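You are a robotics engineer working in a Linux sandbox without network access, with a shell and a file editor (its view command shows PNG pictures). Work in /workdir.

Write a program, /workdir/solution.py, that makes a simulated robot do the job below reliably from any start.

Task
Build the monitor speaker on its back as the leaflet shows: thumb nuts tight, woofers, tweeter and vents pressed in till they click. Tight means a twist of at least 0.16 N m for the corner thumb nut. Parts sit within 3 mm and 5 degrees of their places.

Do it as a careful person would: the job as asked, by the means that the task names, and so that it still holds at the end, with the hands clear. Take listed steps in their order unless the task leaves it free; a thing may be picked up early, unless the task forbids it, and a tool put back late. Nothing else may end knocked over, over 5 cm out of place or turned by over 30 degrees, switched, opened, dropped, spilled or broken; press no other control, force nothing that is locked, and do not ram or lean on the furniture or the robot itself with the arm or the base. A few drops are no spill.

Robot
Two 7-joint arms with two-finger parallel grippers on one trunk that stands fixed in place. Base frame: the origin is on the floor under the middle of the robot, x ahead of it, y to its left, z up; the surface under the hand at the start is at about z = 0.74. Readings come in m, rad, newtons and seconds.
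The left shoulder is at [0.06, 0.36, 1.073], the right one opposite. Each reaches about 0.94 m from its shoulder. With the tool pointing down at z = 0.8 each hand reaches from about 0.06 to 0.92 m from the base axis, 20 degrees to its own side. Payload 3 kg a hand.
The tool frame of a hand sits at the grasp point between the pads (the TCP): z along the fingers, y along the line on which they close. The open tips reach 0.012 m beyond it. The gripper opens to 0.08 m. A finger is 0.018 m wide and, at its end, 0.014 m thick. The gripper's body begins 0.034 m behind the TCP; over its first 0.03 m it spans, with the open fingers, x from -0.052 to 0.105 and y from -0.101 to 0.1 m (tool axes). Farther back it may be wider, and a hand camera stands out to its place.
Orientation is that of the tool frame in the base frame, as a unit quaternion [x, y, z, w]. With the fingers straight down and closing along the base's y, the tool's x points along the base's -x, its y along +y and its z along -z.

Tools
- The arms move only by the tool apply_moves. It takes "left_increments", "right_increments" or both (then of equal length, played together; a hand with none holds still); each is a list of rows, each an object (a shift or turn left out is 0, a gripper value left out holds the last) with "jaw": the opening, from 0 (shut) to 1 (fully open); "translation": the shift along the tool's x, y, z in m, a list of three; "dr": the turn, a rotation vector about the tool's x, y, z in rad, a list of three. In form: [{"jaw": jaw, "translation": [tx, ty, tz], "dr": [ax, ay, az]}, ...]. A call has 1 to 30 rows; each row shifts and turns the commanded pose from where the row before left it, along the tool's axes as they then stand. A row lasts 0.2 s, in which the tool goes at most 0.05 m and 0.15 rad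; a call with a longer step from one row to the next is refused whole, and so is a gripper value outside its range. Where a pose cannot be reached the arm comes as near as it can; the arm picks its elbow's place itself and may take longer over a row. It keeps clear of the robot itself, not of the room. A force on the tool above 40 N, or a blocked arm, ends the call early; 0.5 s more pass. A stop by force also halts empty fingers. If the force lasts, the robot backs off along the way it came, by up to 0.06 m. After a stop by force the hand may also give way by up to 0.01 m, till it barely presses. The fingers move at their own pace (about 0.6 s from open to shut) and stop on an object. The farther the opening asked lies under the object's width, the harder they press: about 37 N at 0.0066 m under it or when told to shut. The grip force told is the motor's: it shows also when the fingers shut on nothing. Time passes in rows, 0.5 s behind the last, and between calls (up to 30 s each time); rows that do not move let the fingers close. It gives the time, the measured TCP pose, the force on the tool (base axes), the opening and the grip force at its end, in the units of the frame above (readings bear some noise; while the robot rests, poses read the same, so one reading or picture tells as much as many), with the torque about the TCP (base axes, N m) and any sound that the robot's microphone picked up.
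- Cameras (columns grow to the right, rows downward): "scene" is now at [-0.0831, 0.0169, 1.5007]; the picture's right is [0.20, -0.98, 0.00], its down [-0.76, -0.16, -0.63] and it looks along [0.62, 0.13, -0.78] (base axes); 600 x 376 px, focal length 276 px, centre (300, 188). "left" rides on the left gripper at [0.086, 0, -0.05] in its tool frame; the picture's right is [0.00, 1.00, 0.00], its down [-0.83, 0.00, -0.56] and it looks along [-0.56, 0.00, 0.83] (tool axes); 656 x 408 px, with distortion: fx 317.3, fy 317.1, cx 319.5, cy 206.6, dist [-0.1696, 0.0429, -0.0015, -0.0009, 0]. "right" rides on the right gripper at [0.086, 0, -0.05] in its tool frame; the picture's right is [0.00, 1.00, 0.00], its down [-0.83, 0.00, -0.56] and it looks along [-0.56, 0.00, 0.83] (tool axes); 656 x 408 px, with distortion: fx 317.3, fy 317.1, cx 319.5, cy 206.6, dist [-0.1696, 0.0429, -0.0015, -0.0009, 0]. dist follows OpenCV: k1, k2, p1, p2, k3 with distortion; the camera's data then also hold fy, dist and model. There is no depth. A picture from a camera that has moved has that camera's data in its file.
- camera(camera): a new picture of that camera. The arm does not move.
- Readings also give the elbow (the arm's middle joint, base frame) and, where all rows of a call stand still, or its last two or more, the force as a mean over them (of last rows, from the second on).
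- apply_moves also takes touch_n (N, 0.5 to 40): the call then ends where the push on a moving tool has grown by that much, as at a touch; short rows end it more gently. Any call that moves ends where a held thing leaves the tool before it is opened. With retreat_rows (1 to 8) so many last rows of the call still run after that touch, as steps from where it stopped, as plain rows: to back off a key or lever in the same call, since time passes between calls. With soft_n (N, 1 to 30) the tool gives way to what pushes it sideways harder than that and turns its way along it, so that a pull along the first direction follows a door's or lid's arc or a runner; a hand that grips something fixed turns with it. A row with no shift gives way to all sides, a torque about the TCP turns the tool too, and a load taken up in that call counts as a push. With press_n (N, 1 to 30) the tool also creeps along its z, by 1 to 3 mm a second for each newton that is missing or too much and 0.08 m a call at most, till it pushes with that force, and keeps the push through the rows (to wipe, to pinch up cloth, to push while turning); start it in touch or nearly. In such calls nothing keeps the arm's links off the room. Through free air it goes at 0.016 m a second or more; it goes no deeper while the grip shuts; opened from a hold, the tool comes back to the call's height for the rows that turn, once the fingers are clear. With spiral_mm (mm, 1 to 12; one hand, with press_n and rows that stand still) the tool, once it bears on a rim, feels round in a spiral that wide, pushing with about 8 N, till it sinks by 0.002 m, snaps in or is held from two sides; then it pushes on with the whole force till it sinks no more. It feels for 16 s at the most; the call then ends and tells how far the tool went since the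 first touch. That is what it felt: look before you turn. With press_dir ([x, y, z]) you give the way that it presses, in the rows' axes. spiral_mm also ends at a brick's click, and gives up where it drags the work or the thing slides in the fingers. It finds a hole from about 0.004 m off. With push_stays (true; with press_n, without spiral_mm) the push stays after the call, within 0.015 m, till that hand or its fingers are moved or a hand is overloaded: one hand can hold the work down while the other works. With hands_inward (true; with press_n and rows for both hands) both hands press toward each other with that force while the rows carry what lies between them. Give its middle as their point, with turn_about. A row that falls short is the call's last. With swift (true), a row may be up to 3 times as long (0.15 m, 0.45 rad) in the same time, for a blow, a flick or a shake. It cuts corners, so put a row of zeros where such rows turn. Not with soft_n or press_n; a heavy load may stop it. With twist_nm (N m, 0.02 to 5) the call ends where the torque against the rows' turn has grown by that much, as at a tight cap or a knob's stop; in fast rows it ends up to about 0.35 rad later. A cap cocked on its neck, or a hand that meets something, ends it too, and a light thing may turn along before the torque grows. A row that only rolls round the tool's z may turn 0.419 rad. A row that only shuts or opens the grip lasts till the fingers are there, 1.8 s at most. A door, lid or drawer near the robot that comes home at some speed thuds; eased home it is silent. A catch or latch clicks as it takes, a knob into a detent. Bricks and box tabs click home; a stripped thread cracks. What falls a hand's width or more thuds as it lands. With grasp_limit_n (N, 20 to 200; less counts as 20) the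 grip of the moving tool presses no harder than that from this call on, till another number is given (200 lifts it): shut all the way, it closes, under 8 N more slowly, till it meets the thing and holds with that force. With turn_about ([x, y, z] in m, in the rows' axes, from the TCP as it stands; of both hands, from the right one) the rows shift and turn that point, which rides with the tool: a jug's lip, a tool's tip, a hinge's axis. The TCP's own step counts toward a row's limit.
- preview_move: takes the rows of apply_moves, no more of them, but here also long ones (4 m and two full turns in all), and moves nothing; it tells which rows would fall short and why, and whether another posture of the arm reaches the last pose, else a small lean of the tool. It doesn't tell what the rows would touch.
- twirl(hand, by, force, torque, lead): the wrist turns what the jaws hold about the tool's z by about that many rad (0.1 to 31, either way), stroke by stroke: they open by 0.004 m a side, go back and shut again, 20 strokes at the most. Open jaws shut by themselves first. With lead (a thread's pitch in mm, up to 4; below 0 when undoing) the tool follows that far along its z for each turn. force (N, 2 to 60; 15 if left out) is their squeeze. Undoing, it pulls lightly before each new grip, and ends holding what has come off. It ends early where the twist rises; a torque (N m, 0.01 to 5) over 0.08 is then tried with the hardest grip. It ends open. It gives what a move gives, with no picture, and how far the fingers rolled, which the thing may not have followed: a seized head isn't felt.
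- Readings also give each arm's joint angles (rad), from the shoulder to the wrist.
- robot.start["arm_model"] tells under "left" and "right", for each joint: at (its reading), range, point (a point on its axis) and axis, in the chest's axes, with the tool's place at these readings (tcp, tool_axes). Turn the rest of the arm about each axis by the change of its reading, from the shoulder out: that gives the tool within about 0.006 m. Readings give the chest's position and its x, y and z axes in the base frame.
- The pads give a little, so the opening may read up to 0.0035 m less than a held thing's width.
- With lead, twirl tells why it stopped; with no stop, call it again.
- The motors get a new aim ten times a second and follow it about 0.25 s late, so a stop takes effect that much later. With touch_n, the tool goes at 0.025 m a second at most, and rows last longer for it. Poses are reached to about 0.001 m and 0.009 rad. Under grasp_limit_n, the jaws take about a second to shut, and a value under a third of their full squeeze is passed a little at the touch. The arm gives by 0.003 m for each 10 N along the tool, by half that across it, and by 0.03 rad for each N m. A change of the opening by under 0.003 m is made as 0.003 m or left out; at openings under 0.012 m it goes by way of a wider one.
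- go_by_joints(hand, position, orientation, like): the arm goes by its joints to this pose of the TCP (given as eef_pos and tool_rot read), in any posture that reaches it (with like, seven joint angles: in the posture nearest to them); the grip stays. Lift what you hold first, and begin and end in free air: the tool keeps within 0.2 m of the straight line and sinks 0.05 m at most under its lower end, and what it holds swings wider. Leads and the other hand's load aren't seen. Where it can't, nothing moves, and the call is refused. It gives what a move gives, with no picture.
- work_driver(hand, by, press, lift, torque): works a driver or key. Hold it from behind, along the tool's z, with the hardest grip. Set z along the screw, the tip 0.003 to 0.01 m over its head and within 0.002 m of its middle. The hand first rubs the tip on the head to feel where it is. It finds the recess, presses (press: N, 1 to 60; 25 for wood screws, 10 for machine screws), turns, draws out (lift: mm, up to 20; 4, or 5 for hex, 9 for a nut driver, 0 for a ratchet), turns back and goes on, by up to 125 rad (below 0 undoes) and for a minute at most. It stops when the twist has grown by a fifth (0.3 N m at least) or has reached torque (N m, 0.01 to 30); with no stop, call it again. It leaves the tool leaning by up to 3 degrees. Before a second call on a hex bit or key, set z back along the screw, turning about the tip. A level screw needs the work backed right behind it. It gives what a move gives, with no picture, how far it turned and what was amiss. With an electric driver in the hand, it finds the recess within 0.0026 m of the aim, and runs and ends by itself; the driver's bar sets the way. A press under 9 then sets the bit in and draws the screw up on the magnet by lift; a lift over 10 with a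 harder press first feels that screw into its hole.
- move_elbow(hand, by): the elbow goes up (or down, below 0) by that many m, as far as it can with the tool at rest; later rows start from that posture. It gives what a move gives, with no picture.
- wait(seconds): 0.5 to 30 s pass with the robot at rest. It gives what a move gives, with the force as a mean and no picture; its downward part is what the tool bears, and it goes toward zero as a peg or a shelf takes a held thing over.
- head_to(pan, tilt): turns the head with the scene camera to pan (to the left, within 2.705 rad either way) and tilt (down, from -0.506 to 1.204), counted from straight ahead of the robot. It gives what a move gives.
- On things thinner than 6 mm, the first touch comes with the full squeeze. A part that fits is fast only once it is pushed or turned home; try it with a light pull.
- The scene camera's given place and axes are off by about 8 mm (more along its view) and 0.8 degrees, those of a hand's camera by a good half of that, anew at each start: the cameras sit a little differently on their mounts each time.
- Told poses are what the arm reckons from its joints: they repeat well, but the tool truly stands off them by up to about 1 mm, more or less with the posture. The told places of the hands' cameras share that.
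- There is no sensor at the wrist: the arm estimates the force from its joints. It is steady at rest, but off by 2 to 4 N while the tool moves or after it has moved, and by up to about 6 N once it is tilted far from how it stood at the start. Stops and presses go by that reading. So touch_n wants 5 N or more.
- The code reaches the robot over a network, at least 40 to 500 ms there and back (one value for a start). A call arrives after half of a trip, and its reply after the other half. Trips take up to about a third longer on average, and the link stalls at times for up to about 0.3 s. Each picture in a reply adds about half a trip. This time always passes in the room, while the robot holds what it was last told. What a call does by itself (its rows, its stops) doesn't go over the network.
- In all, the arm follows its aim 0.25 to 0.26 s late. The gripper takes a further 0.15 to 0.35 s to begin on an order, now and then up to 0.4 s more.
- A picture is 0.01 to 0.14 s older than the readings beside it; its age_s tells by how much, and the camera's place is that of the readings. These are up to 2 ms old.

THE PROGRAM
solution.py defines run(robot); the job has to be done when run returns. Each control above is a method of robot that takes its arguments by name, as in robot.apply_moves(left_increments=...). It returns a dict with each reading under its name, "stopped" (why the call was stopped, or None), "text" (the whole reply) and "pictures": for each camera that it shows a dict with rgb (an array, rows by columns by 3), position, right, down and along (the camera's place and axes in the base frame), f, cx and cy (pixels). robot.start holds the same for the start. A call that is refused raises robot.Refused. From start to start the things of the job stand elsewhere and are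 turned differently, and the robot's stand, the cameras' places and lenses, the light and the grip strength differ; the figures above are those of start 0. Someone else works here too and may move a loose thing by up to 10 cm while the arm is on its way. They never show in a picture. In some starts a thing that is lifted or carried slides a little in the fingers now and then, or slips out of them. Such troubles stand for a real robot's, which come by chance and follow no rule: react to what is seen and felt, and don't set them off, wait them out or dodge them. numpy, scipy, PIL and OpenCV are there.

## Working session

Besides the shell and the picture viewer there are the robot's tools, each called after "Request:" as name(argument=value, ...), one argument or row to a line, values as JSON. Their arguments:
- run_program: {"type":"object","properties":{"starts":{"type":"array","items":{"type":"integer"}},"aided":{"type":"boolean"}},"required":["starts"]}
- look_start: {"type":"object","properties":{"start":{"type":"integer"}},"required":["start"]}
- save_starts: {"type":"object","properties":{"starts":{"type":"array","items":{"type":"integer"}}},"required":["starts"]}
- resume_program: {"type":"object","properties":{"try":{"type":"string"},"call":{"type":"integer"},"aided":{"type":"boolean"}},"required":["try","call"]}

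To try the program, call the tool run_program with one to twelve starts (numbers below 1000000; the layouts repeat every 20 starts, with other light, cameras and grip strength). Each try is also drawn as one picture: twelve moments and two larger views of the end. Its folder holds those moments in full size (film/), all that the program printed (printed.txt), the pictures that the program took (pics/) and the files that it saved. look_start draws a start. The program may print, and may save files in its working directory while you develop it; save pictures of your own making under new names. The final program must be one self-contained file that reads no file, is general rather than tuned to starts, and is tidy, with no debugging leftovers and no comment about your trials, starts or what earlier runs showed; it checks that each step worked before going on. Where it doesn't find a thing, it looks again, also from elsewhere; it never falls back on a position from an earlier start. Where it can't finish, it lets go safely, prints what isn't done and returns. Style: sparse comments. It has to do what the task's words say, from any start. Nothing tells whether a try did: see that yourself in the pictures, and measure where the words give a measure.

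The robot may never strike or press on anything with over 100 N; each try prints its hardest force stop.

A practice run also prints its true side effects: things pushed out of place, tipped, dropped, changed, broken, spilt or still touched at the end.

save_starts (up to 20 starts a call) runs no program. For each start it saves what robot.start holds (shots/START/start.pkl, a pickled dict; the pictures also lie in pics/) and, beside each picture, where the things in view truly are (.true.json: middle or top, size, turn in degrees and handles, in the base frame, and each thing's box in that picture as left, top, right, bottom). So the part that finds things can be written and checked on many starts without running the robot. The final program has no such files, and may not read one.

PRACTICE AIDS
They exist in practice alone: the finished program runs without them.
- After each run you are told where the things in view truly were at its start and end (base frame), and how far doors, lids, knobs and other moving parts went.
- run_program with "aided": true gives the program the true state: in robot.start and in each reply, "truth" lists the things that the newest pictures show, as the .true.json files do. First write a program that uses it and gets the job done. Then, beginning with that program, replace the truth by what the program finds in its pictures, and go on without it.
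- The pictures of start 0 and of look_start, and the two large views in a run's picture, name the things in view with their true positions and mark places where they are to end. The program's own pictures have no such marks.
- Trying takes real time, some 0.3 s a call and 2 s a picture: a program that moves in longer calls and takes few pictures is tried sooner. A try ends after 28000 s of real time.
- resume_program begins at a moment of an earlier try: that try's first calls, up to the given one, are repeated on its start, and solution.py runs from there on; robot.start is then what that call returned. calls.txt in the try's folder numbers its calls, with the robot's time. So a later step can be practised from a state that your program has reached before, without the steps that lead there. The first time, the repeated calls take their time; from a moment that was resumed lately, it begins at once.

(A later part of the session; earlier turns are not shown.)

```bash
cd /workdir && cat src/g_job.py src/d_find.py
```

```text
# ---------------------------------------------------------------- the job

class Job(Bench):
    def build(self):
        self.begin()
        for _ in range(3):
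            if not (self.speaker and self.rack):
                self.survey()
        if not (self.speaker and self.rack):
            raise Trouble('the frame or the rack of boards was not found')
        for step in STEPS:
            for seat in sorted(step, key=lambda seat: -self.arms[0].stretch(self.place(seat))):
                self.fill(seat)

    def place(self, seat, yaw=0):
        return self.speaker.T @ seat.T @ spot(yaw=yaw)

    def fill(self, seat):
        for attempts_left in range(5, -1, -1):
            try:
                self.free_hands()
                arm = self.fetch(seat)
                thing = arm.load
                self.mount(arm, seat)
                break
            except Trouble as trouble:
                print(f'{seat.part.name}: {trouble}')
                if not attempts_left:
                    raise
        self.loose.remove(thing)
        self.filled.append(seat)
        self.speaker.part = Speaker(self.filled)

    def free_hands(self):
        for arm in self.arms:
            if arm.load:
                thing = arm.load
                T = self.free_place(arm, thing, arm.grip) if thing.slot is None else self.rack.T @ thing.slot
                if T is None:
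                    raise Trouble(f'there is no room to put the {thing.part.name} down')
                self.set_down(arm, T)

    # ---- getting a part into the right hand

    def best_turn(self, arm, seat, grip, *but):
        """The cost and the yaw of the best of the ways in which the part may go into its seat."""
        points = self.points(*but)
        return min((self.cost(arm, self.place(seat, yaw) @ grip.T, grip.width + 10 * MM, points), yaw)
                   for yaw in seat.part.symmetry)

    def ways(self, thing, seat, at_seat):
        """Cost, hand and grip of each way to take the thing such that it can go into the seat."""
        lying, points = thing.part is LYING_VENT, self.points(thing)
        for arm in self.arms:
            for grip in thing.part.grips[:1] if lying else thing.part.grips:
                key = self.other(arm) if lying else arm, seat.part.grips[0] if isinstance(seat.part, Round) else grip
                if key not in at_seat:
                    at_seat[key] = self.best_turn(key[0], seat, key[1], thing)[0]
                if at_seat[key] < np.inf:
                    cost = at_seat[key] + self.cost(arm, thing.T @ grip.T, grip.opening, points)
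                    if cost < np.inf:
                        yield cost, arm, thing, grip

    def fetch(self, seat):
        """Gives the hand that then holds a part for the seat."""
        for _ in range(6):
            things, at_seat = [thing for thing in self.loose if thing.part.name == seat.part.name], {}
            ways = [way for thing in things for way in self.ways(thing, seat, at_seat)]
            if not things:
                self.survey()
            elif not ways:
                self.relay(things[0], seat, at_seat)
            else:
                _, arm, thing, grip = min(ways, key=lambda way: way[0])
                if self.pick(arm, thing, grip):
                    return self.hand_over(arm) if thing.part is LYING_VENT else arm
        raise Trouble('it was not found')

    def relay(self, thing, seat, at_seat):
        """Moves a thing that no hand can take to its seat to a place from which one can."""
        def suits(T):
            before, thing.T = thing.T, T
            costs = [way[0] for way in self.ways(thing, seat, at_seat)]
            thing.T = before
            return bool(costs) and min(costs) < min(at_seat.values()) + 3

        points = self.points(thing)
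        grips = [(abs(lean) / 10, grip.at(nudge(grip.T, [0, 0, 0, 0, lean * DEG, 0])))
                 for grip in thing.part.grips for lean in (0, -15, 15, -27, 27, -38, 38)]
        picks = sorted(((extra + self.cost(arm, thing.T @ grip.T, grip.opening, points), arm, grip)
                        for arm in self.arms for extra, grip in grips), key=lambda pick: pick[0])
        for cost, arm, grip in picks[:3] if thing.slot is None else []:
            T = self.free_place(arm, thing, grip, suits) if cost < np.inf else None
            if T is not None:
                if self.pick(arm, thing, grip):
                    self.set_down(arm, T)
                return
        raise Trouble('it is out of reach')

    def hand_over(self, giver):
        """Passes a vent, held by its tube, to the other hand, which takes it by its flange."""
        taker, vent, grip = self.other(giver), giver.load, VENT.grips[0]
        self.travel(giver, upright([0.45, 0, 0.96], -giver.sign * 90 * DEG, [-giver.sign * 42 * DEG, 0, 0]))

        def target():
            z = -vent.T[:3, 2]
            y = unit(np.cross(z, giver.pose[:3, 2]))
            return pose(apply(vent.T, grip.T[:3, 3]), np.c_[np.cross(y, z), y, z])

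        self.travel(taker, nudge(target(), [0, 0, -0.07, 0, 0, 0]), grip.opening, alone=False)
        taker.go(nudge(target(), [0, 0, -0.025, 0, 0, 0]), touch_n=10)
        found = locate_held(taker.look(), VENT, vent.T, giver.pose, (4, 2, 4, 2, 8, 2), 8 * MM, 15 * DEG, giver.hand)
        if found.shows(VENT):
            vent.T = found.T
        goal, T = target(), vent.T
        taker.go(goal, touch_n=8)
        taker.take(vent, grip.at(inv(T) @ goal))
        giver.release()
        vent.part = VENT
        giver.go(nudge(giver.aim, [0, 0, -0.05, 0, 0, 0]), step=0.02)
        self.park(giver)
        return taker

    # ---- putting a part into its seat

    def mount(self, arm, seat):
        part, thing = seat.part, arm.load
        yaw = self.approach(arm, seat)
        if isinstance(part, Board):
            self.slot_in(arm, seat, yaw)
        elif part is PAD:
            goal = self.aim_at(arm, seat, yaw, 14 * MM)
            arm.lower(raised(goal, -1 * MM))
        elif part is NUT:
            self.feel_in(arm, seat, yaw, NUT.start * MM)
            self.tighten(arm, thing)
        elif isinstance(part, Round):
            self.feel_in(arm, seat, yaw, (part.rim + 13.5) * MM - arm.grip.T[2, 3])
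        else:
            self.feel_in(arm, seat, yaw, -1 * MM)
        if arm.load:
            arm.release()
        thing.T, thing.slot = self.place(seat, yaw), None
        arm.rise((60 if part.radius > 0.03 else 30) * MM)
        self.inspect(arm, thing, seat)
        if isinstance(part, Round) and part is not NUT:
            self.press_home(arm, thing, seat)

    def approach(self, arm, seat):
        """Brings the load high over its seat, and gives the yaw with which it is to go in."""
        for _ in range(3):
            cost, yaw = self.best_turn(arm, seat, arm.grip, arm.load)
            if cost == np.inf:
                raise Trouble('its seat is out of reach')
            goal = self.place(seat, yaw) @ arm.grip.T
            self.travel(arm, raised(goal, max(SAFE - goal[2, 3], 0.14 if seat.part is BAFFLE else 0)))
            view = arm.look()
            if not isinstance(seat.part, Board):
                self.measure_load(arm, view)
            if self.sight(view, self.speaker):
                return yaw
            self.look_for(arm, self.speaker)
        raise Trouble('the frame was not found')

    def aim_at(self, arm, seat, yaw, height):
        """Looks again from just over the seat, and sets the load that high over it."""
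        arm.go(raised(self.place(seat, yaw) @ arm.grip.T, height + (50 if seat.part is BAFFLE else 8) * MM), touch_n=12)
        view = arm.look()
        self.measure_load(arm, view)
        if not self.sight(view, self.speaker):
            raise Trouble('the frame is not where it was')
        goal = self.place(seat, yaw) @ arm.grip.T
        arm.settle(raised(goal, height))
        return goal

    def sway_down(self, arm, part, goal, grow):
        """Lowers the load a little past its seat's rim, swaying it. Tells whether it went in."""
        offsets = swaying(part.sway, 24, grow)
        heights = np.linspace(part.rim + 1.5, part.rim - 4.5, len(offsets)) * MM
        if arm.move(*[raised(goal, z) @ off for z, off in zip(heights, offsets)], touch_n=7):
            return True
        for more in (1.2, 2):
            if arm.over(goal) > (part.rim - 2.8) * MM:
                arm.press(6, swaying(part.sway, 18, grow * more))
        return arm.over(goal) < (part.rim - 2.8) * MM

    def feel_in(self, arm, seat, yaw, depth):
        """Sets the load in until it is only depth over its seat."""
        part = seat.part
        for grow in (1, 1.3, 1.7):
            goal = self.aim_at(arm, seat, yaw, (part.rim + 4) * MM)
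            if self.sway_down(arm, part, goal, grow):
                for _ in range(3):
                    if arm.lower(raised(arm.aim, depth - arm.aim[2, 3] + goal[2, 3])) < 2.5 * MM:
                        return
                    arm.press(6, swaying(part.sway, 12))
                    if arm.over(goal) < depth + 2.5 * MM:
                        return
            arm.rise((part.rim + 10) * MM - arm.over(goal))
        raise Trouble('it did not go in')

    def watch_from(self, arm, T):
        """A pose from which the other hand sees the face of a board that this one holds over T."""
        watcher, points, best = self.other(arm), self.points(arm.load), (np.inf, None)
        limb = np.linspace(arm.shoulder, arm.wrist_point(arm.pose), 20)
        for turn in [side + a for side in (90, 270) for a in range(-60, 61, 10)]:
            yaw = yaw_of(T) + turn * DEG
            for distance in (0.2, 0.24):
                goal = upright([*T[:2, 3], 0.97] - rz(yaw) @ [distance, 0, 0], yaw, rz(yaw) @ [0, -25 * DEG, 0])
                own = np.linspace(watcher.shoulder, watcher.wrist_point(goal), 20)
                apart = np.linalg.norm(own[:, None] - limb, axis=-1).min()
                cost = watcher.strain(goal) / 2 + (wrap(turn - 90, 180) / 30) ** 2 + 20 * distance \
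                    + 3 * ramp(apart, 0.28, 0.18)
                if cost < best[0] and apart > 0.18 and self.clearance(goal, 0.08, points) > 30 * MM:
                    best = cost, goal
        if best[1] is None:
            raise Trouble('the other hand cannot see the board')
        return best[1]

    def watch(self, arm, T):
        """Measures by the other hand's camera how the board sits. Gives its lower corners' heights over T."""
        view, board = self.other(arm).look(), arm.load
        frame = Thing(self.speaker.part, self.speaker.T)
        found = locate(view, frame.part, frame.T, 5 * MM, 0, (5, 5, 1, 0, 0, 1), self.solids(self.speaker) + arm.hand)
        if not found.shows(frame.part):
            raise Trouble('the frame is not where it was')
        frame.T = found.T
        tool = frame.T @ inv(self.speaker.T) @ arm.pose
        for slide, pivot in ((5 * MM, 4 * DEG), (15 * MM, 20 * DEG)):
            found = locate_held(view, board.part, tool @ inv(arm.grip.T), tool, board.part.in_hand, slide, pivot,
                                arm.hand + frame.solids)
            if found.share > 0.5 and found.count >= 30:
                arm.grip = arm.grip.at(inv(found.T) @ tool)
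                board.T = arm.pose @ inv(arm.grip.T)
                return apply(board.T, [[s * board.part.radius, 0, 0] for s in (-1, 1)])[:, 2] - T[2, 3]
        raise Trouble('the board does not sit in the fingers as it should')

    def slot_in(self, arm, seat, yaw):
        part = seat.part
        self.travel(self.other(arm), self.watch_from(arm, self.place(seat)), 0.08, alone=False)
        for grow in (1, 1, 1.4, 1.4, 1.8):
            self.watch(arm, self.place(seat))
            arm.settle(raised(self.place(seat, yaw) @ arm.grip.T, (part.rim + 8) * MM))
            self.sight(arm.look(), self.speaker)
            self.watch(arm, self.place(seat))
            goal = self.place(seat, yaw) @ arm.grip.T
            arm.settle(raised(goal, (part.rim + 4) * MM))
            self.sway_down(arm, part, goal, grow)
            if self.watch(arm, self.place(seat)).max() < (part.rim - 2) * MM:
                goal = self.place(seat, yaw) @ arm.grip.T
                arm.go(raised(goal, arm.over(goal) - 1 * MM), touch_n=12)
                for _ in range(3):
                    if arm.lower(raised(goal, -2 * MM), 8) < 4 * MM:
                        return
                    arm.press(6, swaying(part.sway, 12, 0.7))
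            arm.rise((part.rim + 12) * MM - arm.over(goal))
        raise Trouble('it did not go into its slots')

    def tighten(self, arm, nut):
        """Runs the nut down in strokes that keep clear of the leaflet, and ends with the hardest grip."""
        points, p, yaw = self.points(nut), arm.pose[:3, 3], yaw_and_lean(arm.pose)[0]

        def room(way):
            for a in np.arange(1, 19) * 10 * DEG:
                T = upright(p - NUT.start * MM * UP, yaw + way * a)
                if arm.strain(T) == np.inf or self.clearance(T, 34 * MM, points) < 10 * MM:
                    return a - 10 * DEG
            return np.pi

        back, on = room(1), room(-1)
        stroke = min(back + on, 3.0)
        first, rolled = yaw + stroke * back / max(back + on, 1e-6), 0
        if stroke < 0.5:
            raise Trouble('there is no room to turn it')
        arm.release()

        def go_back():
            arm.aim = arm.pose
            arm.go(upright([*p[:2], arm.pose[2, 3]], first))

        while rolled < 56:
            go_back()
            reply = arm.call('twirl', hand=arm.side, by=stroke, force=20, torque=0.17, lead=NUT.pitch)
            rolled += stroke
            if reply['stopped'] and rolled > 25:
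                break
        for _ in range(2):
            go_back()
            arm.jaw(0, grasp_limit_n=200)
            arm.play([{'dr': [0, 0, 0.08]}] * int(min(stroke, 1.2) / 0.08))
            arm.jaw(32 * MM)
        arm.aim = arm.pose
        arm.go(upright(arm.pose[:3, 3], yaw))

    def inspect(self, arm, thing, seat):
        """Checks by a picture that a part which was let go sits in its seat."""
        view, part = arm.look(), thing.part
        if part is not BAFFLE:
            self.sight(view, self.speaker)
        T = self.place(seat)
        found = locate(view, part, pose(T[:3, 3], thing.T[:3, :3]), 3 * MM, 0,
                       (3, 3, 3, 3, 3, 0 if isinstance(part, Round) else 3), self.speaker.solids)
        off = offset(thing.T, found.T)
        print('inspect', part.name, (off / np.repeat([MM, DEG], 3)).round(1), round(found.share, 2), found.count)

    def press_home(self, arm, thing, seat):
        part, T = thing.part, self.place(seat)
        yaw = yaw_and_lean(arm.aim)[0]
        goal = upright(T[:3, 3] + (part.top + 12) * MM * UP, yaw)
        arm.go(raised(goal, 12 * MM), opening=part.apart * MM, touch_n=12)
        arm.settle(raised(goal, 8 * MM))
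        arm.lower(goal)
        for force in (14, 26, 34):
            if 'snap' in arm.press(force, [np.eye(4)] * 8)['text']:
                break
        else:
            print('no click', arm.over(goal))
        arm.rise(30 * MM)

    def finish(self):
        try:
            self.free_hands()
        except Trouble as trouble:
            print(f'could not put down what was held: {trouble}')
        for arm in self.arms:
            self.park(arm)


def run(robot):
    job = Job(robot)
    try:
        job.build()
    except Trouble as trouble:
        print(f'stopped: {trouble}')
    job.finish()
    missing = [seat.part.name for step in STEPS for seat in step if seat not in job.filled]
    print('not fitted: ' + ', '.join(missing) if missing else 'the speaker is built')


# ---------------------------------------------------------------- finding things

def ramp(value, zero, one):
    return np.clip((value - zero) / (one - zero), 0, 1)


class Thing:
    """A part and where it is. A board also has its slot in the rack."""

    def __init__(self, part, T, slot=None):
        self.part, self.T, self.slot = part, T, slot

    @property
    def p(self):
        return self.T[:3, 3]

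    @property
    def body(self):
        return [solid.moved(self.T) for solid in self.part.body]

    @property
    def solids(self):
        return [solid.moved(self.T) for solid in self.part.solids]


class Plan:
    """Pictures merged into maps of the table from above, without what the solids cover."""
    CELL = 2 * MM

    def __init__(self, views, solids=(), middle=(0.6, 0), half=(0.4, 0.62)):
        self.views, self.solids = views, list(solids)
        self.X, self.Y = np.meshgrid(*[m + np.arange(-h, h, self.CELL) for m, h in zip(middle, half)], indexing='ij')
        self.masks = [self.unblocked(view) for view in views]

    def unblocked(self, view):
        mask = np.ones(view.rgb.shape[:2], np.uint8)
        for solid in view.blockers + self.solids:
            points = Solid(solid.T, solid.half + 3 * MM, solid.round).surface(0.015)
            uv = view.project(points[(points - view.eye) @ view.T[:3, 2] > 0.02])
            if len(uv) > 2:
                cv2.fillConvexPoly(mask, cv2.convexHull(np.round(uv).astype(np.int32)), 0)
        return mask

    def tints(self, level):
        """Which cells are seen at that height, and how far each of them has each tint."""
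        points = np.dstack([self.X, self.Y, np.full(self.X.shape, TABLE + level * MM)])
        total, weights = np.zeros(points.shape), np.zeros(self.X.shape)
        for view, mask in zip(self.views, self.masks):
            uv = view.project(points)
            seen = view.inside(uv) & (sample(mask, uv, cv2.INTER_NEAREST) > 0)
            weight = seen / ((points - view.eye) ** 2).sum(-1) ** 5
            total += sample(cv2.GaussianBlur(view.image, (0, 0), 0.7), uv) * weight[..., None]
            weights += weight
        seen = weights > 0
        total[~seen], weights[~seen] = 1, 1
        r, g, b = np.log(np.maximum(total / weights[..., None], 0.02)).astype(np.float32).transpose(2, 0, 1)
        light, warm, green = (r + g + b) / 3, r - b, g - (r + b) / 2
        grey = ramp(np.abs(warm), 0.4, 0.2) * ramp(green, 0.25, 0.12)
        paper = cv2.blur(light + 2 * np.clip(warm, -0.2, 0.2), (5, 1))
        detail = cv2.blur(np.abs(light - cv2.GaussianBlur(light, (0, 0), 3)), (9, 9))
        return seen, {
            'step': ramp(np.roll(paper, -2, 0) - np.roll(paper, 2, 0), 0.02, 0.15),
            'print': ramp(detail, 0.015, 0.05),
            'slate': grey * ramp(light, -0.25, -0.45),
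            'black': grey * ramp(light, -0.45, -0.75),
            'steel': grey * ramp(light, -0.6, -0.3) * ramp(warm, 0.15, 0.05),
            'bare': ramp(np.abs(warm), 0.2, 0.1) * ramp(np.abs(green), 0.2, 0.1)
            * ramp(light, -0.7, -0.5) * ramp(light, 0.45, 0.3),
            'pit': ramp(cv2.GaussianBlur(light, (0, 0), 2) - light, 0.03, 0.3),
            'felt': ramp(warm, 0.02, 0.09) * ramp(warm, 0.4, 0.3) * ramp(light, -0.25, -0.05),
            'cream': ramp(warm, 0.04, 0.12) * ramp(warm, 0.5, 0.35) * ramp(light, -0.05, 0.15),
            'wood': ramp(warm, 0.1, 0.3) * ramp(green, 0.35, 0.2) * np.maximum(ramp(light, 0.1, -0.1), warm > 0.5),
            'green': ramp(green, 0.12, 0.28)}

    def matches(self, part, count):
        """The scores and poses at which the maps look most like the part, the best first."""
        seen, tints = self.tints(part.level)
        n = int((part.radius + 0.035) / self.CELL)
        a, b = np.mgrid[-n:n + 1, -n:n + 1] * self.CELL / MM
        best, best_turn = np.zeros(self.X.shape), np.zeros(self.X.shape)
        for turn in np.array(part.turns) * DEG:
            c, s, score = np.cos(turn), np.sin(turn), 1
            for region, tint, has in part.signs(c * a + s * b, c * b - s * a):
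                found = np.where(seen, tints[tint] if has else 1 - tints[tint], 0.3 if has else 0.85)
                score = score * cv2.filter2D(found.astype(np.float32), -1, region / np.float32(region.sum()))
            best_turn[score > best] = turn
            best = np.maximum(best, score)
        matches, least = [], max(0.2, 0.45 * best.max())
        while len(matches) < count and best.max() > least:
            i = np.unravel_index(best.argmax(), best.shape)
            matches.append((best[i], flat(self.X[i], self.Y[i], TABLE, best_turn[i]) @ part.rest))
            best[np.hypot(self.X - self.X[i], self.Y - self.Y[i]) < max(0.025, part.radius / 2)] = 0
        return matches

    def find(self, part, count=1):
        """The poses at which both the part's colours and its edges agree with the pictures."""
        found = []
        for score, T in self.matches(part, count + 2):
            halves = (0, 180) if isinstance(part, Rack) else (0,)
            best = max((self.confirm(part, T @ spot(yaw=a)) for a in halves), key=lambda f: f.share)
            if best.shows(part) and best.share * score ** 0.5 > 0.85 * part.least:
                found.append((best.share * score ** 0.5, best.T))
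        poses = []
        for _, T in sorted(found, key=lambda f: -f[0]):
            if all(norm(T[:3, 3] - other[:3, 3]) > part.radius for other in poses):
                poses.append(T)
        return poses[:count]

    def confirm(self, part, T):
        def sight(view):
            return len(placed_edges(view, part, T, self.solids)[0]) / norm(view.eye - T[:3, 3]) ** 1.5

        views = sorted(self.views, key=sight, reverse=True)[:2]
        turn = 1.2 * (part.turns[1] - part.turns[0]) * DEG if len(part.turns) > 1 else 0
        return max((locate(view, part, T, 0.005 + 0.12 * part.radius, turn, solids=self.solids) for view in views),
                   key=lambda f: f.share * f.count / (f.count + 15))

    def clutter(self):
        """Points on the tops of unknown things, and points of the table with the free room round each."""
        seen, tints = self.tints(12)
        other = cv2.morphologyEx((tints['bare'] < 0.5).astype(np.uint8), cv2.MORPH_OPEN, np.ones((3, 3))) > 0
        room = cv2.distanceTransform((seen & ~other).astype(np.uint8), cv2.DIST_L2, 5) * self.CELL
        tops = np.dstack([self.X, self.Y, np.full(self.X.shape, TABLE + 30 * MM)])
        return tops[::2, ::2][other[::2, ::2]], np.dstack([self.X, self.Y, room])[::10, ::10].reshape(-1, 3)
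```

```bash
cd /workdir && cat src/b_vision.py
```

```text
class Solid:
    """A box, or a cylinder along its z, for sight lines and clearances."""

    def __init__(self, T, half, round=False):
        self.T, self.half, self.round = T, np.asarray(half, float), round

    def moved(self, T):
        return Solid(T @ self.T, self.half, self.round)

    def distance(self, points):
        q = np.abs(apply(inv(self.T), points))
        if self.round:
            q = np.stack([np.hypot(q[..., 0], q[..., 1]), q[..., 2]], -1) - self.half[1:]
        else:
            q = q - self.half
        return np.linalg.norm(np.maximum(q, 0), axis=-1) + np.minimum(q.max(-1), 0)

    def hides(self, points, eye, margin):
        back = inv(self.T)
        p = apply(back, points)
        d = apply(back, eye) - p
        d[np.abs(d) < 1e-9] = 1e-9
        half = self.half + margin
        a, b = (-half - p) / d, (half - p) / d
        enter, leave = np.minimum(a, b), np.maximum(a, b)
        if self.round:
            dd, pd = (d[:, :2] ** 2).sum(1), (p[:, :2] * d[:, :2]).sum(1)
            root = np.sqrt(np.maximum(pd ** 2 - dd * ((p[:, :2] ** 2).sum(1) - half[0] ** 2), 0))
            enter[:, :2], leave[:, :2] = ((-pd - root) / dd)[:, None], ((-pd + root) / dd)[:, None]
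        return np.maximum(enter.max(1), 0) < np.minimum(leave.min(1), 1)

    def surface(self, spacing=0.006):
        axes = [np.linspace(-h, h, int(2 * h / spacing) + 2) for h in self.half]
        p = np.stack(np.meshgrid(*axes), -1).reshape(-1, 3)
        p = p[(np.abs(p) > self.half - 1e-9).any(1)]
        if self.round:
            p[:, :2] *= np.minimum(1, self.half[0] / (np.hypot(p[:, 0], p[:, 1]) + 1e-9))[:, None]
        return apply(self.T, p)


def box(x0, x1, y0, y1, z0, z1):
    """From millimetres, as are all the shapes below."""
    low, high = np.array([x0, y0, z0]) * MM, np.array([x1, y1, z1]) * MM
    return Solid(pose((low + high) / 2), np.abs(high - low) / 2)


def drum(radius, z0, z1, x=0, y=0):
    return Solid(pose(np.array([x, y, (z0 + z1) / 2]) * MM), np.array([radius, radius, (z1 - z0) / 2]) * MM, True)


def fingers(gap):
    g = gap / 2 / MM
    return [part for s in (-1, 1) for part in (
        box(-9, 9, s * g, s * (g + 14), -8, 12),
        box(-10, 10, s * (g + 7), s * (g + 19), -20, -8),
        box(-11, 11, s * (g + 7), s * (g + 27), -38, -20))]


HAND_BODY = [box(-21, 21, -101, 101, -50, -36), box(-29, 29, -102, 102, -105, -50),
             box(-52, -30, -21, 21, -90, -44), box(66, 105, -13, 13, -72, -34),
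             box(28, 70, -6, 6, -100, -60), drum(50, -270, -105)]


# ---------------------------------------------------------------- pictures

class View:
    """A picture with its camera's corrected pose and the solids that block its sight."""

    def __init__(self, picture, lens_fix=None, tool=None, gap=None, white=None):
        u, _, vt = np.linalg.svd(np.array([picture['right'], picture['down'], picture['along']]).T)
        self.told = pose(picture['position'], u @ vt)
        self.T = self.told if lens_fix is None else self.told @ lens_fix
        self.focal = np.array([picture['f'], picture.get('fy', picture['f'])])
        self.centre = np.array([picture['cx'], picture['cy']])
        self.dist = np.array(picture.get('dist', np.zeros(5)))
        self.rgb = picture['rgb'].astype(np.float32)
        self.size = np.array(self.rgb.shape[1::-1])
        self.tool = tool
        self.blockers = [] if tool is None else [s.moved(tool) for s in fingers(gap)]
        self.white = self.table_colour() if white is None else white
        self.maps = {}

    @property
    def eye(self):
        return self.T[:3, 3]

    @property
    def image(self):
        """Colours relative to the table's, which is 1, 1, 1."""
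        return self.rgb / self.white.astype(np.float32)

    def project(self, points, T=None):
        T = self.T if T is None else T
        q = (np.asarray(points, float) - T[:3, 3]) @ T[:3, :3]
        z = np.maximum(q[..., 2], 1e-3)
        x, y = q[..., 0] / z, q[..., 1] / z
        r2 = np.minimum(x * x + y * y, 4)
        k1, k2, p1, p2, k3 = self.dist
        g = 1 + r2 * (k1 + r2 * (k2 + r2 * k3))
        return self.centre + self.focal * np.stack([
            x * g + 2 * p1 * x * y + p2 * (r2 + 2 * x * x),
            y * g + p1 * (r2 + 2 * y * y) + 2 * p2 * x * y], -1)

    def inside(self, uv, border=3):
        return ((uv >= border) & (uv <= self.size - 1 - border)).all(-1)

    def sees(self, points, solids=()):
        seen = self.inside(self.project(points))
        for solid in [*self.blockers, *solids]:
            seen[seen] = ~solid.hides(points[seen], self.eye, 1.5 * MM)
        return seen

    def table_colour(self):
        x, y = np.meshgrid(np.arange(0.36, 0.72, 0.01), np.arange(-0.42, 0.42, 0.01))
        points = np.c_[x.ravel(), y.ravel(), np.full(x.size, TABLE)]
        points = points[self.sees(points)]
        colours = sample(self.rgb, self.project(points)[:, None])[:, 0] if len(points) > 50 \
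            else self.rgb[::8, ::8].reshape(-1, 3)
        white = np.median(colours, 0)
        for width in (0.3, 0.2, 0.15, 0.15):
            d = np.log((colours + 1) / (white + 1))
            weight = np.exp(-(d.mean(1) / width) ** 2 - (np.ptp(d, axis=1) / (width / 2)) ** 2) + 1e-9
            white = weight @ colours / weight.sum()
        return np.maximum(white, 5)


def sample(image, uv, how=cv2.INTER_LINEAR):
    uv = np.asarray(uv, np.float32)
    grid = uv.reshape(-1, uv.shape[-2], 2)
    parts = [cv2.remap(image, g[..., 0], g[..., 1], how, borderMode=cv2.BORDER_REPLICATE)
             for g in np.split(grid, range(30000, len(grid), 30000))]
    return np.concatenate(parts).reshape(uv.shape[:-1] + image.shape[2:])


# An edge is a row of point, tangent, outward direction and the change of colour outward.
DARK = np.ones(3) / 3
LIGHT = -DARK
ANY = np.zeros(3)


def edge_rows(points, tangents, outward, colour):
    columns = np.broadcast_arrays(np.asarray(points) * MM, tangents, outward, colour)
    return np.hstack(columns).astype(float)


def ring(radius, z, colour, x=0, y=0, n=32):
    a = (np.arange(n) + 0.5) * 2 * np.pi / n
    out = np.c_[np.cos(a), np.sin(a), 0 * a]
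    return edge_rows([x, y, z] + radius * out, np.cross(UP, out), out, colour)


def segment(a, b, outward, colour, spacing=4, least=2):
    a, b = np.array(a, float), np.array(b, float)
    n = max(least, int(norm(b - a) / spacing))
    t = (np.arange(n)[:, None] + 1) / (n + 1)
    return edge_rows(a + t * (b - a), unit(b - a), unit(outward), colour)


def drum_edges(solid, eye, colour, crease=None, n=32):
    """The outline of a cylinder seen from the eye, and its near rim if crease is given."""
    centre, (radius, _, half) = solid.T[:3, 3] / MM, solid.half / MM
    e = eye / MM - centre
    rows = []
    for s in (-1, 1):
        rim = ring(radius, centre[2] + s * half, colour, *centre[:2], n=n)
        wall_seen, face_seen = rim[:, 6:8] @ e[:2] > radius, s * e[2] > half
        if crease is not None and face_seen:
            rows.append(np.c_[rim[wall_seen, :9], np.tile(crease, (wall_seen.sum(), 1))])
        rim[:, 8] = 0 if face_seen else s
        rim[:, 6:8] *= face_seen
        rows.append(rim[wall_seen != face_seen])
        if norm(e[:2]) > 1.5 * radius:
            a = np.arctan2(e[1], e[0]) + s * np.arccos(radius / norm(e[:2]))
            out = np.array([np.cos(a), np.sin(a), 0])
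            foot = centre + radius * out
            rows.append(segment(foot - half * UP, foot + half * UP, out, colour, 6 * radius / n))
    return np.vstack(rows)


def box_edges(solid, eye, colour, crease=None, spacing=4, rounding=0, least=2):
    """The outline of a box seen from the eye, and its inner edges if crease is given."""
    centre, half = solid.T[:3, 3] / MM, solid.half / MM - rounding
    e, axes = eye / MM - centre, np.eye(3)
    rows = [np.zeros((0, 12))]
    for i, j, k in ((0, 1, 2), (1, 2, 0), (2, 0, 1)):
        for a in (-1, 1):
            for b in (-1, 1):
                first, second = a * e[j] > half[j] + rounding, b * e[k] > half[k] + rounding
                kind = colour if first != second else crease if first else None
                if kind is None:
                    continue
                middle, along = a * half[j] * axes[j] + b * half[k] * axes[k], half[i] * axes[i]
                out = b * axes[k] if first else a * axes[j]
                bulge = unit(a * axes[j] + b * axes[k])
                if first != second:
                    across = unit(np.cross(axes[i], e - middle))
                    bulge = across * np.sign(across @ out)
                middle = centre + middle + rounding * bulge
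                rows.append(segment(middle - along, middle + along, out, kind, spacing, least))
    return np.vstack(rows)


def placed_edges(view, part, T, solids):
    """The part's edges that the view can see, with their places and outward normals in it."""
    eye = apply(inv(T), view.eye)
    edges = part.edges(eye)
    for solid in part.solids:
        edges = edges[~solid.hides(edges[:, :3], eye, -0.6 * MM)]
    edges = edges[view.sees(apply(T, edges[:, :3]), solids)]
    uv, along, out = (view.project(apply(T, edges[:, :3] + 1e-4 * d))
                      for d in (0, edges[:, 3:6], edges[:, 6:9]))
    normal = unit(along - uv)[:, ::-1] * [1, -1]
    normal *= np.sign(((out - uv) * normal).sum(1))[:, None]
    return edges, uv, normal


def contrast(change, colour):
    either = np.sqrt((change ** 2).mean(-1))
    return np.where(colour.any(-1), (change * colour).sum(-1), either)


def find_edges(view, edges, uv, normal, reach):
    """Offsets along the normals to the nearest strong edges, and which of them are clear."""
    s = np.arange(-reach - 1.5, reach + 1.51, 0.5)
    line = uv[:, None] + s[:, None] * normal[:, None]
    along = normal[:, None, ::-1] * [1, -1]
    image = view.image
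    profile = sum(sample(image, line + k * along, cv2.INTER_CUBIC) for k in (-1.2, 0, 1.2)) / 3
    slope = contrast(profile[:, 2:] - profile[:, :-2], edges[:, None, 9:])
    a, b, c, s = slope[:, :-2], slope[:, 1:-1], slope[:, 2:], s[2:-2]
    merit = np.where((b >= a) & (b >= c), np.sqrt(np.maximum(b, 0)) * np.exp(-0.5 * (s / reach) ** 2), 0)
    pick = np.arange(len(uv)), merit.argmax(1)
    a, b, c = a[pick], b[pick], c[pick]
    shift = s[pick[1]] + 0.25 * (a - c) / np.minimum(a - 2 * b + c, -1e-6)
    return shift, (merit[pick] > 0) & (b > 0.025)


def solve(residuals, x, scale, prior, rounds=4):
    """Robust least squares, with the given spread about zero for each unknown."""
    for _ in range(rounds):
        r = residuals(x)
        J = np.array([residuals(x + 1e-6 * e) - r for e in np.eye(len(x))]).T / 1e-6
        w = 1 / (scale ** 2 + r ** 2)
        information = J.T @ (J * w[:, None]) + np.diag(prior ** -2.0)
        x = x - np.linalg.solve(information, J.T @ (w * r) + x / prior ** 2)
    return x


class Fit:
    """A pose, with the share and the count of the part's visible edge points that agree with it."""

    def __init__(self, T, share=0.0, count=0, marks=()):
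        self.T, self.share, self.count, self.marks = T, share, count, marks

    def shows(self, part):
        return self.share >= part.least and self.count >= 12


ON_TABLE = (20, 20, 0, 0, 0, 20)
FREE = (20, 20, 20, 20, 20, 20)


def fit(views, part, T, freedom=ON_TABLE, solids=(), reaches=(4, 2.5, 1.5), about=None):
    """Settles the part's edges on those of the pictures.

    The freedom is in mm and degrees, along the base's axes or those of the pose named by about."""
    about = pose(T[:3, 3]) if about is None else about
    prior = np.array(freedom) * np.repeat([MM, DEG], 3)
    basis, prior = np.eye(6)[prior > 0], prior[prior > 0]
    local = inv(about) @ T
    x = np.zeros(len(prior))

    def at(x):
        return nudge(about, x @ basis) @ local

    def residuals(x):
        now = at(x)
        return np.concatenate([((v.project(apply(now, p)) - uv) * n).sum(1) for v, p, uv, n in marks])

    for reach in reaches:
        marks, total = [], 0
        for view in views:
            edges, uv, normal = placed_edges(view, part, at(x), solids)
            if len(edges):
                shift, ok = find_edges(view, edges, uv, normal, reach)
                marks.append((view, edges[ok, :3], (uv + shift[:, None] * normal)[ok], normal[ok]))
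                total += len(edges)
        if sum(len(m[1]) for m in marks) < 8:
            return Fit(T)
        x = solve(residuals, x, 0.25 * reach, prior)
    count = int((np.abs(residuals(x)) < 0.8).sum())
    return Fit(at(x), count / total, count, marks)


def search(view, part, guesses, shifts, solids=()):
    """The best match of the part's edges among the guessed poses, each tried at all the shifts."""
    best, image = (-1.0, guesses[0]), view.image
    for T in guesses:
        edges, uv, normal = placed_edges(view, part, T, solids)
        if len(edges) < 8:
            continue
        keep = np.linspace(0, len(edges) - 1, min(len(edges), 160)).astype(int)
        edges, normal = edges[keep], normal[keep]
        uv = view.project(apply(T, edges[:, :3]) + shifts[:, None])
        change = sample(image, uv + 1.3 * normal) - sample(image, uv - 1.3 * normal)
        score = (np.tanh(contrast(change, edges[:, 9:]) / 0.2) * view.inside(uv)).sum(1) / (len(edges) + 10)
        if score.max() > best[0]:
            best = score.max(), shifted(T, shifts[score.argmax()])
    return best[1]


def lattice(radius, step, first=(1, 0, 0), second=(0, 1, 0)):
    a, b = np.meshgrid(*[np.arange(-radius, radius + step / 2, step)] * 2)
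    keep = np.hypot(a, b) <= radius * 1.05
    return np.outer(a[keep], first) + np.outer(b[keep], second)


def locate(view, part, T, radius=0.008, turn=0.0, freedom=ON_TABLE, solids=()):
    """Finds a part that stands within the radius and the turn of the pose T."""
    step = max(1.5 * norm(view.eye - T[:3, 3]) / view.focal[0], radius / 12)
    n = int(turn * part.radius / step / 1.3)
    guesses = [pose(T[:3, 3], rz(a) @ T[:3, :3]) for a in np.arange(-n, n + 1) * turn / max(n, 1)]
    return fit([view], part, search(view, part, guesses, lattice(radius, step), solids), freedom, solids)


def locate_held(view, part, T, tool, freedom, slide, pivot, solids=()):
    """Finds a part in the fingers that may have slid and pivoted that far from the pose T."""
    step = max(1.5 * norm(view.eye - tool[:3, 3]) / view.focal[0], slide / 10)
    n = int(pivot * part.radius / step / 1.5)
    guesses = [nudge(tool, [0, 0, 0, 0, a, 0]) @ inv(tool) @ T for a in np.arange(-n, n + 1) * pivot / max(n, 1)]
    T = search(view, part, guesses, lattice(slide, step, tool[:3, 0], tool[:3, 2]), solids)
    return fit([view], part, T, freedom, solids, about=tool)


def calibrate(fits):
    """A hand camera's true place on its mount, from fits of one resting flat part."""
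    start = fits[0].T
    start = flat(*start[:2, 3], BAFFLE_REST, yaw_of(start))

    def residuals(x):
        T = nudge(start, [*x[6:9], 0, 0, x[9]])
        return np.concatenate([((v.project(apply(T, p), nudge(v.told, x[:6])) - uv) * n).sum(1)
                               for f in fits for v, p, uv, n in f.marks])

    x = np.zeros(10)
    prior = np.array([6 * MM] * 3 + [0.6 * DEG] * 3 + [0.05, 0.05, 0.05 * MM, 0.2])
    for scale in (8, 2, 1):
        x = solve(residuals, x, scale, prior, 5)
    errors = np.abs(residuals(x))
    ends = np.cumsum([len(f.marks[0][1]) for f in fits])[:-1]
    worst = max(np.median(e) for e in np.split(errors, ends))
    return nudge(np.eye(4), x[:6]), nudge(start, [*x[6:9], 0, 0, x[9]]), worst
```

```bash
cd /workdir && cat dev_common.py build.sh t_j1.py lib.py dbg.py
```

```text
import pickle,os,time,traceback,builtins
np.set_printoptions(precision=2,suppress=True,linewidth=170)
LOG=open('log.txt','w'); NPIC=[0]; NCALL=[0]; JOB=[None]; QUIET=[0]
def log(*a): builtins.print(*a,file=LOG,flush=True)
def print(*a):
    log('PRINT',*a)
    if a[0]!='inspect': builtins.print(*a)
def pstr(T): return '%s %s'%((T[:3,3]*1e3).round(1),(rotvec(T[:3,:3])/DEG).round(1))
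def pid(p): return ('speaker',[ALLSEATS.index(s) for s in p.filled]) if isinstance(p,Speaker) else ('rack',[(b.T,b.half) for b in p.solids]) if isinstance(p,Rack) else [k for k,v in globals().items() if v is p and k.isupper()][0]
ALLSEATS=[s for st in STEPS for s in st]
def keep(view,item=None):
    os.makedirs('dbg',exist_ok=True)
    if not hasattr(view,'n'):
        NPIC[0]+=1; view.n=NPIC[0]; view.items=[]
    if item: view.items.append((pid(item[0]),item[1],[(b.T,b.half,b.round) for b in item[2]]))
    pickle.dump(dict(pic=view.pic,fix=inv(view.told)@view.T,tool=view.tool,gap=view.gap,white=view.white,items=view.items[-3:],side=view.side),open('dbg/%03d.pkl'%view.n,'wb'))
    return view.n
_call=Arm.call
def call(a,control,**k):
    NCALL[0]+=1
    try: r=_call(a,control,**k)
    except Trouble as t: log('  #%d'%NCALL[0],control,'TROUBLE',t,a.pose[:3,3]*1e3,a.readings['text'].split('head pan')[-1][22:].replace('\n','|')); raise
    if control=='camera': a.lastpic=r['pictures'][a.side]
    else:
        extra=r['text'].split('head pan')[-1].split('\n',1)[1:]; extra=extra[0].replace('\n',' | ') if extra else ''
        extra=extra.replace('; the commanded pose now lies on the row\'s line, as far along as the tool got','').replace('the force on the tool changed by as much as was asked','TOUCH')
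        n=len(k.get(a.side+'_increments',()))
        log('  #%d %.0fs'%(NCALL[0],r['t']),a.side[0],control if not n else 'x%d'%n,' '.join('%s=%.3g'%(x[:5],y) for x,y in k.items() if isinstance(y,(int,float))),(a.pose[:3,3]*1e3).round(1),'%.1f'%(yaw_and_lean(a.pose)[0]/DEG),a.force.round(0),'g%.1f %.0fN'%(a.gap*1e3,a.read('finger_force')),extra)
    return r
Arm.call=call
_look=Arm.look
def look(a):
    v=_look(a); v.pic=a.lastpic; v.gap=a.gap; v.side=a.side; keep(v); return v
Arm.look=look
_locate,_held=locate,locate_held
def locate(view,part,T,radius=0.008,turn=0.0,freedom=ON_TABLE,solids=()):
    f=_locate(view,part,T,radius,turn,freedom,solids)
    if not QUIET[0]: log(' loc',keep(view,(part,f.T,solids)),part.name,(f.T[:3,3]-T[:3,3])*1e3,rotvec(f.T[:3,:3]@T[:3,:3].T)/DEG,'%.2f n%d'%(f.share,f.count))
    return f
def locate_held(view,part,T,tool,freedom,slide,pivot,solids=()):
    f=_held(view,part,T,tool,freedom,slide,pivot,solids)
    log(' held',keep(view,(part,f.T,solids)),part.name,pstr(inv(tool)@f.T@inv(T)@tool),'%.2f n%d'%(f.share,f.count)); return f
_find=Plan.find
def find(s,part,count=1):
    QUIET[0]=1; r=_find(s,part,count); QUIET[0]=0
    log(' find',part.name,count,[(T[:2,3].round(3).tolist(),round(yaw_of(T)/DEG)) for T in r]); return r
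Plan.find=find
def save_state(j):
    def th(t): return t and (pid(t.part),t.T,t.slot)
    os.makedirs('state',exist_ok=True)
    pickle.dump(dict(arms=[(a.lens_fix,a.white,a.aim) for a in j.arms],speaker=j.speaker.T,rack=j.rack.T,leaflet=j.leaflet and j.leaflet.T,loose=[th(t) for t in j.loose],filled=[ALLSEATS.index(s) for s in j.filled],clutter=j.clutter,room=j.room),open('state/%d.pkl'%NCALL[0],'wb'))
def traced(cls,name):
    f=getattr(cls,name)
    def g(s,*a,**k):
        if name=='fill': save_state(s); log('======',NCALL[0],a[0].part.name,a[0].T[:2,3]*1e3)
        else: log('--',name,*[x.side if isinstance(x,Arm) else x.part.name if isinstance(x,Thing) else '' for x in a])
        r=f(s,*a,**k)
        if name in('watch','sway_down','calibrate'): log('   ->',r*1e3 if name=='watch' else r,pstr(inv(s.speaker.T)@a[0].load.T) if name!='calibrate' else pstr(a[0].lens_fix))
        return r
    setattr(cls,name,g)
for n in 'fill pick relay hand_over approach aim_at sway_down watch tighten inspect press_home look_for survey set_down calibrate'.split(): traced(Job,n)
RESUME=None
_begin=Job.begin
def begin(j):
    if not RESUME: return _begin(j)
    d=pickle.load(open('/workdir/runs/%s/state/%d.pkl'%RESUME,'rb')); NCALL[0]=RESUME[1]
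    for a,x in zip(j.arms,d['arms']): a.lens_fix,a.white,a.aim=x
    j.filled=[ALLSEATS[i] for i in d['filled']]; j.speaker=Thing(Speaker(j.filled),d['speaker']); j.rack=Thing(Rack([]),d['rack'])
    j.leaflet=None if d['leaflet'] is None else Thing(LEAFLET,d['leaflet']); j.loose=[Thing(globals()[p],T,s) for p,T,s in d['loose']]; j.clutter,j.room=d['clutter'],d['room']
    f=Job.fill; Job.fill=lambda s,seat: None if seat in s.filled else f(s,seat)
Job.begin=begin
_run=run
def run(robot):
    t=time.time()
    try: _run(robot)
    except Exception: log(traceback.format_exc()); builtins.print(traceback.format_exc()[-600:])
    log('real %.0f'%(time.time()-t))
#!/bin/sh
cd /workdir; cat src/*.py dev_common.py "$@" > solution.py; python -m py_compile solution.py
# offline: study + planning on the datasets
from lib import *
import time
class FakeRobot:
    start=pickle.load(open('shots/0/start.pkl','rb'))
for k in map(int,sys.argv[1:]):
    d=dataset(DATA[k]); j=Job(FakeRobot); t0=time.time(); V=[]
    for v in d['views']:
        if v['tag']=='survey':
            a=j.arms[v['side']=='right']; a.lens_fix=inv(v['view'].told)@v['view'].T; a.white=v['view'].white; V.append((a,v['view']))
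    j.study(V); out=['%s n%d %.0fs'%(d['name'],len(j.loose),time.time()-t0)]
    for step in STEPS:
        for seat in sorted(step, key=lambda seat: -j.arms[0].stretch(j.place(seat))):
            things=[t for t in j.loose if t.part.name==seat.part.name]; at={}
            W=[w for t in things for w in j.ways(t,seat,at)]
            if W: c,a,t,g=min(W,key=lambda w:w[0]); s='%s%s%.1f'%(seat.part.name.split()[-1][:3],a.side[0].upper(),c)
            else:
                t=things[0]; rec=[]; j.pick=lambda a,t,g:(rec.append((a,g)),True)[1]; j.set_down=lambda a,T:rec.append(T)
                try: j.relay(t,seat,at); s='RELAY(%s %s lean%.0f %s->%s)'%(seat.part.name,rec[0][0].side,tilt_of(t.T@rec[0][1].T)/DEG,t.p[:2].round(2),rec[1][:2,3].round(2))
                except Trouble as e: s='FAIL(%s %s)'%(seat.part.name,e)
            if W and isinstance(seat.part,Board):
                G=j.place(seat,j.best_turn(a,seat,g,t)[1])@g.T; a.readings[a.side+'_eef_pos']=G[:3,3]; a.load=t
                try: s+='w%.0f'%wrap((yaw_and_lean(j.watch_from(a,j.place(seat)))[0]-yaw_of(j.place(seat)))/DEG-90,180)
                except Trouble: s+='NOWATCH'
                a.load=None
            out.append(s); j.loose.remove(t); j.filled.append(seat); j.speaker.part=Speaker(j.filled)
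    print(*out,'%.0fs'%(time.time()-t0))
import glob,pickle,os,sys
for f in sorted(glob.glob('/workdir/src/*.py')): exec(compile(open(f).read(),f,'exec'))
np.set_printoptions(precision=2,suppress=True,linewidth=170)
DATA=sorted(glob.glob('/workdir/runs/00[67]_*/data.pkl'))
def draw(view,items,crop=None,sc=3,gamma=0.7):
    """items: list of (part,T[,solids])"""
    im=(255*(view.rgb/255)**gamma).astype(np.uint8)
    U=[placed_edges(view,it[0],it[1],it[2] if len(it)>2 else ())[1] for it in items]
    allu=np.vstack(U) if U else np.zeros((0,2))
    if crop is None: x0,y0,x1,y1=0,0,*view.size
    elif np.isscalar(crop):
        c=((allu.min(0)+allu.max(0))/2).astype(int) if len(allu) else view.size//2
        x0,y0=np.clip(c-crop//2,0,view.size-crop); x1,y1=x0+crop,y0+crop
    else: x0,y0,x1,y1=crop
    im=cv2.resize(im[y0:y1,x0:x1],None,fx=sc,fy=sc,interpolation=cv2.INTER_CUBIC)
    for k,u in enumerate(U):
        for p in u: cv2.circle(im,tuple(np.round(((p-[x0,y0]+.5)*sc-.5)*16).astype(int)),14,[(255,0,0),(0,255,0),(255,0,255),(0,255,255)][k%4],-1,cv2.LINE_AA,4)
    return im
def sheet(ims,cols,name='v/a.png'):
    H=max(i.shape[0] for i in ims);W=max(i.shape[1] for i in ims)
    ims=[cv2.copyMakeBorder(i,0,H-i.shape[0],0,W-i.shape[1],0) for i in ims]
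    while len(ims)%cols: ims.append(0*ims[0])
    cv2.imwrite('/workdir/'+name,np.vstack([np.hstack(ims[i:i+cols]) for i in range(0,len(ims),cols)])[:,:,::-1])
def label(im,t):
    cv2.putText(im,t,(3,13),0,0.45,(255,255,0),1); return im
def truth(d,name): return [t for t in d['truth'] if t['name']==name]
def dataset(f):
    d=pickle.load(open(f,'rb')); fx=pickle.load(open(f.replace('data.pkl','fix.pkl'),'rb'))
    d['name']=f.split('/')[-2][9:]
    for v in d['views']: v['view']=View(v['pic'],fx[v['side']],v['tool'],v['gap'],fx.get(v['side']+'_white'))
    return d
def old(n,side):
    d=pickle.load(open('/workdir/runs/'+n+'.pkl','rb')); st=d['st']
    tool=pose(st[side+'_eef_pos'],Rotation.from_quat(st[side+'_tool_rot']).as_matrix())
    return View(d['pic'],pickle.load(open('/workdir/fix0.pkl','rb'))[side],tool,st[side+'_finger_gap'])
from lib import *
ALLSEATS=[s for st in STEPS for s in st]
def unpid(p):
    if isinstance(p,str): return globals()[p]
    if p[0]=='speaker': return Speaker([ALLSEATS[i] for i in p[1]])
    r=Rack([]); r.solids=[Solid(*b) for b in p[1]]; return r
def rundir(run): return glob.glob('/workdir/runs/%s*'%run)[0]
def load(run,n):
    d=pickle.load(open(rundir(run)+'/dbg/%03d.pkl'%int(n),'rb'))
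    v=View(d['pic'],d['fix'],d['tool'],d['gap'],d['white']); v.name='%s %s'%(run,n); v.items=[(unpid(i[0]),i[1],[Solid(*b) for b in i[2]]) for i in d['items']]; v.extra=d; return v
if __name__=='__main__':
    # dbg.py run cols scale [run/]n[r][:crop] ...
    ims=[]
    if os.path.exists('v/a.png'): os.remove('v/a.png')
    for a in sys.argv[4:]:
        n,*c=a.split(':'); crop=None; run=sys.argv[1]
        if '/' in n: run,n=n.split('/')
        v=load(run,n.rstrip('r'))
        if c: crop=eval(c[0])
        ims.append(label(draw(v,[] if n.endswith('r') else v.items,crop,float(sys.argv[3])),v.name))
    sheet(ims,int(sys.argv[2]))
```

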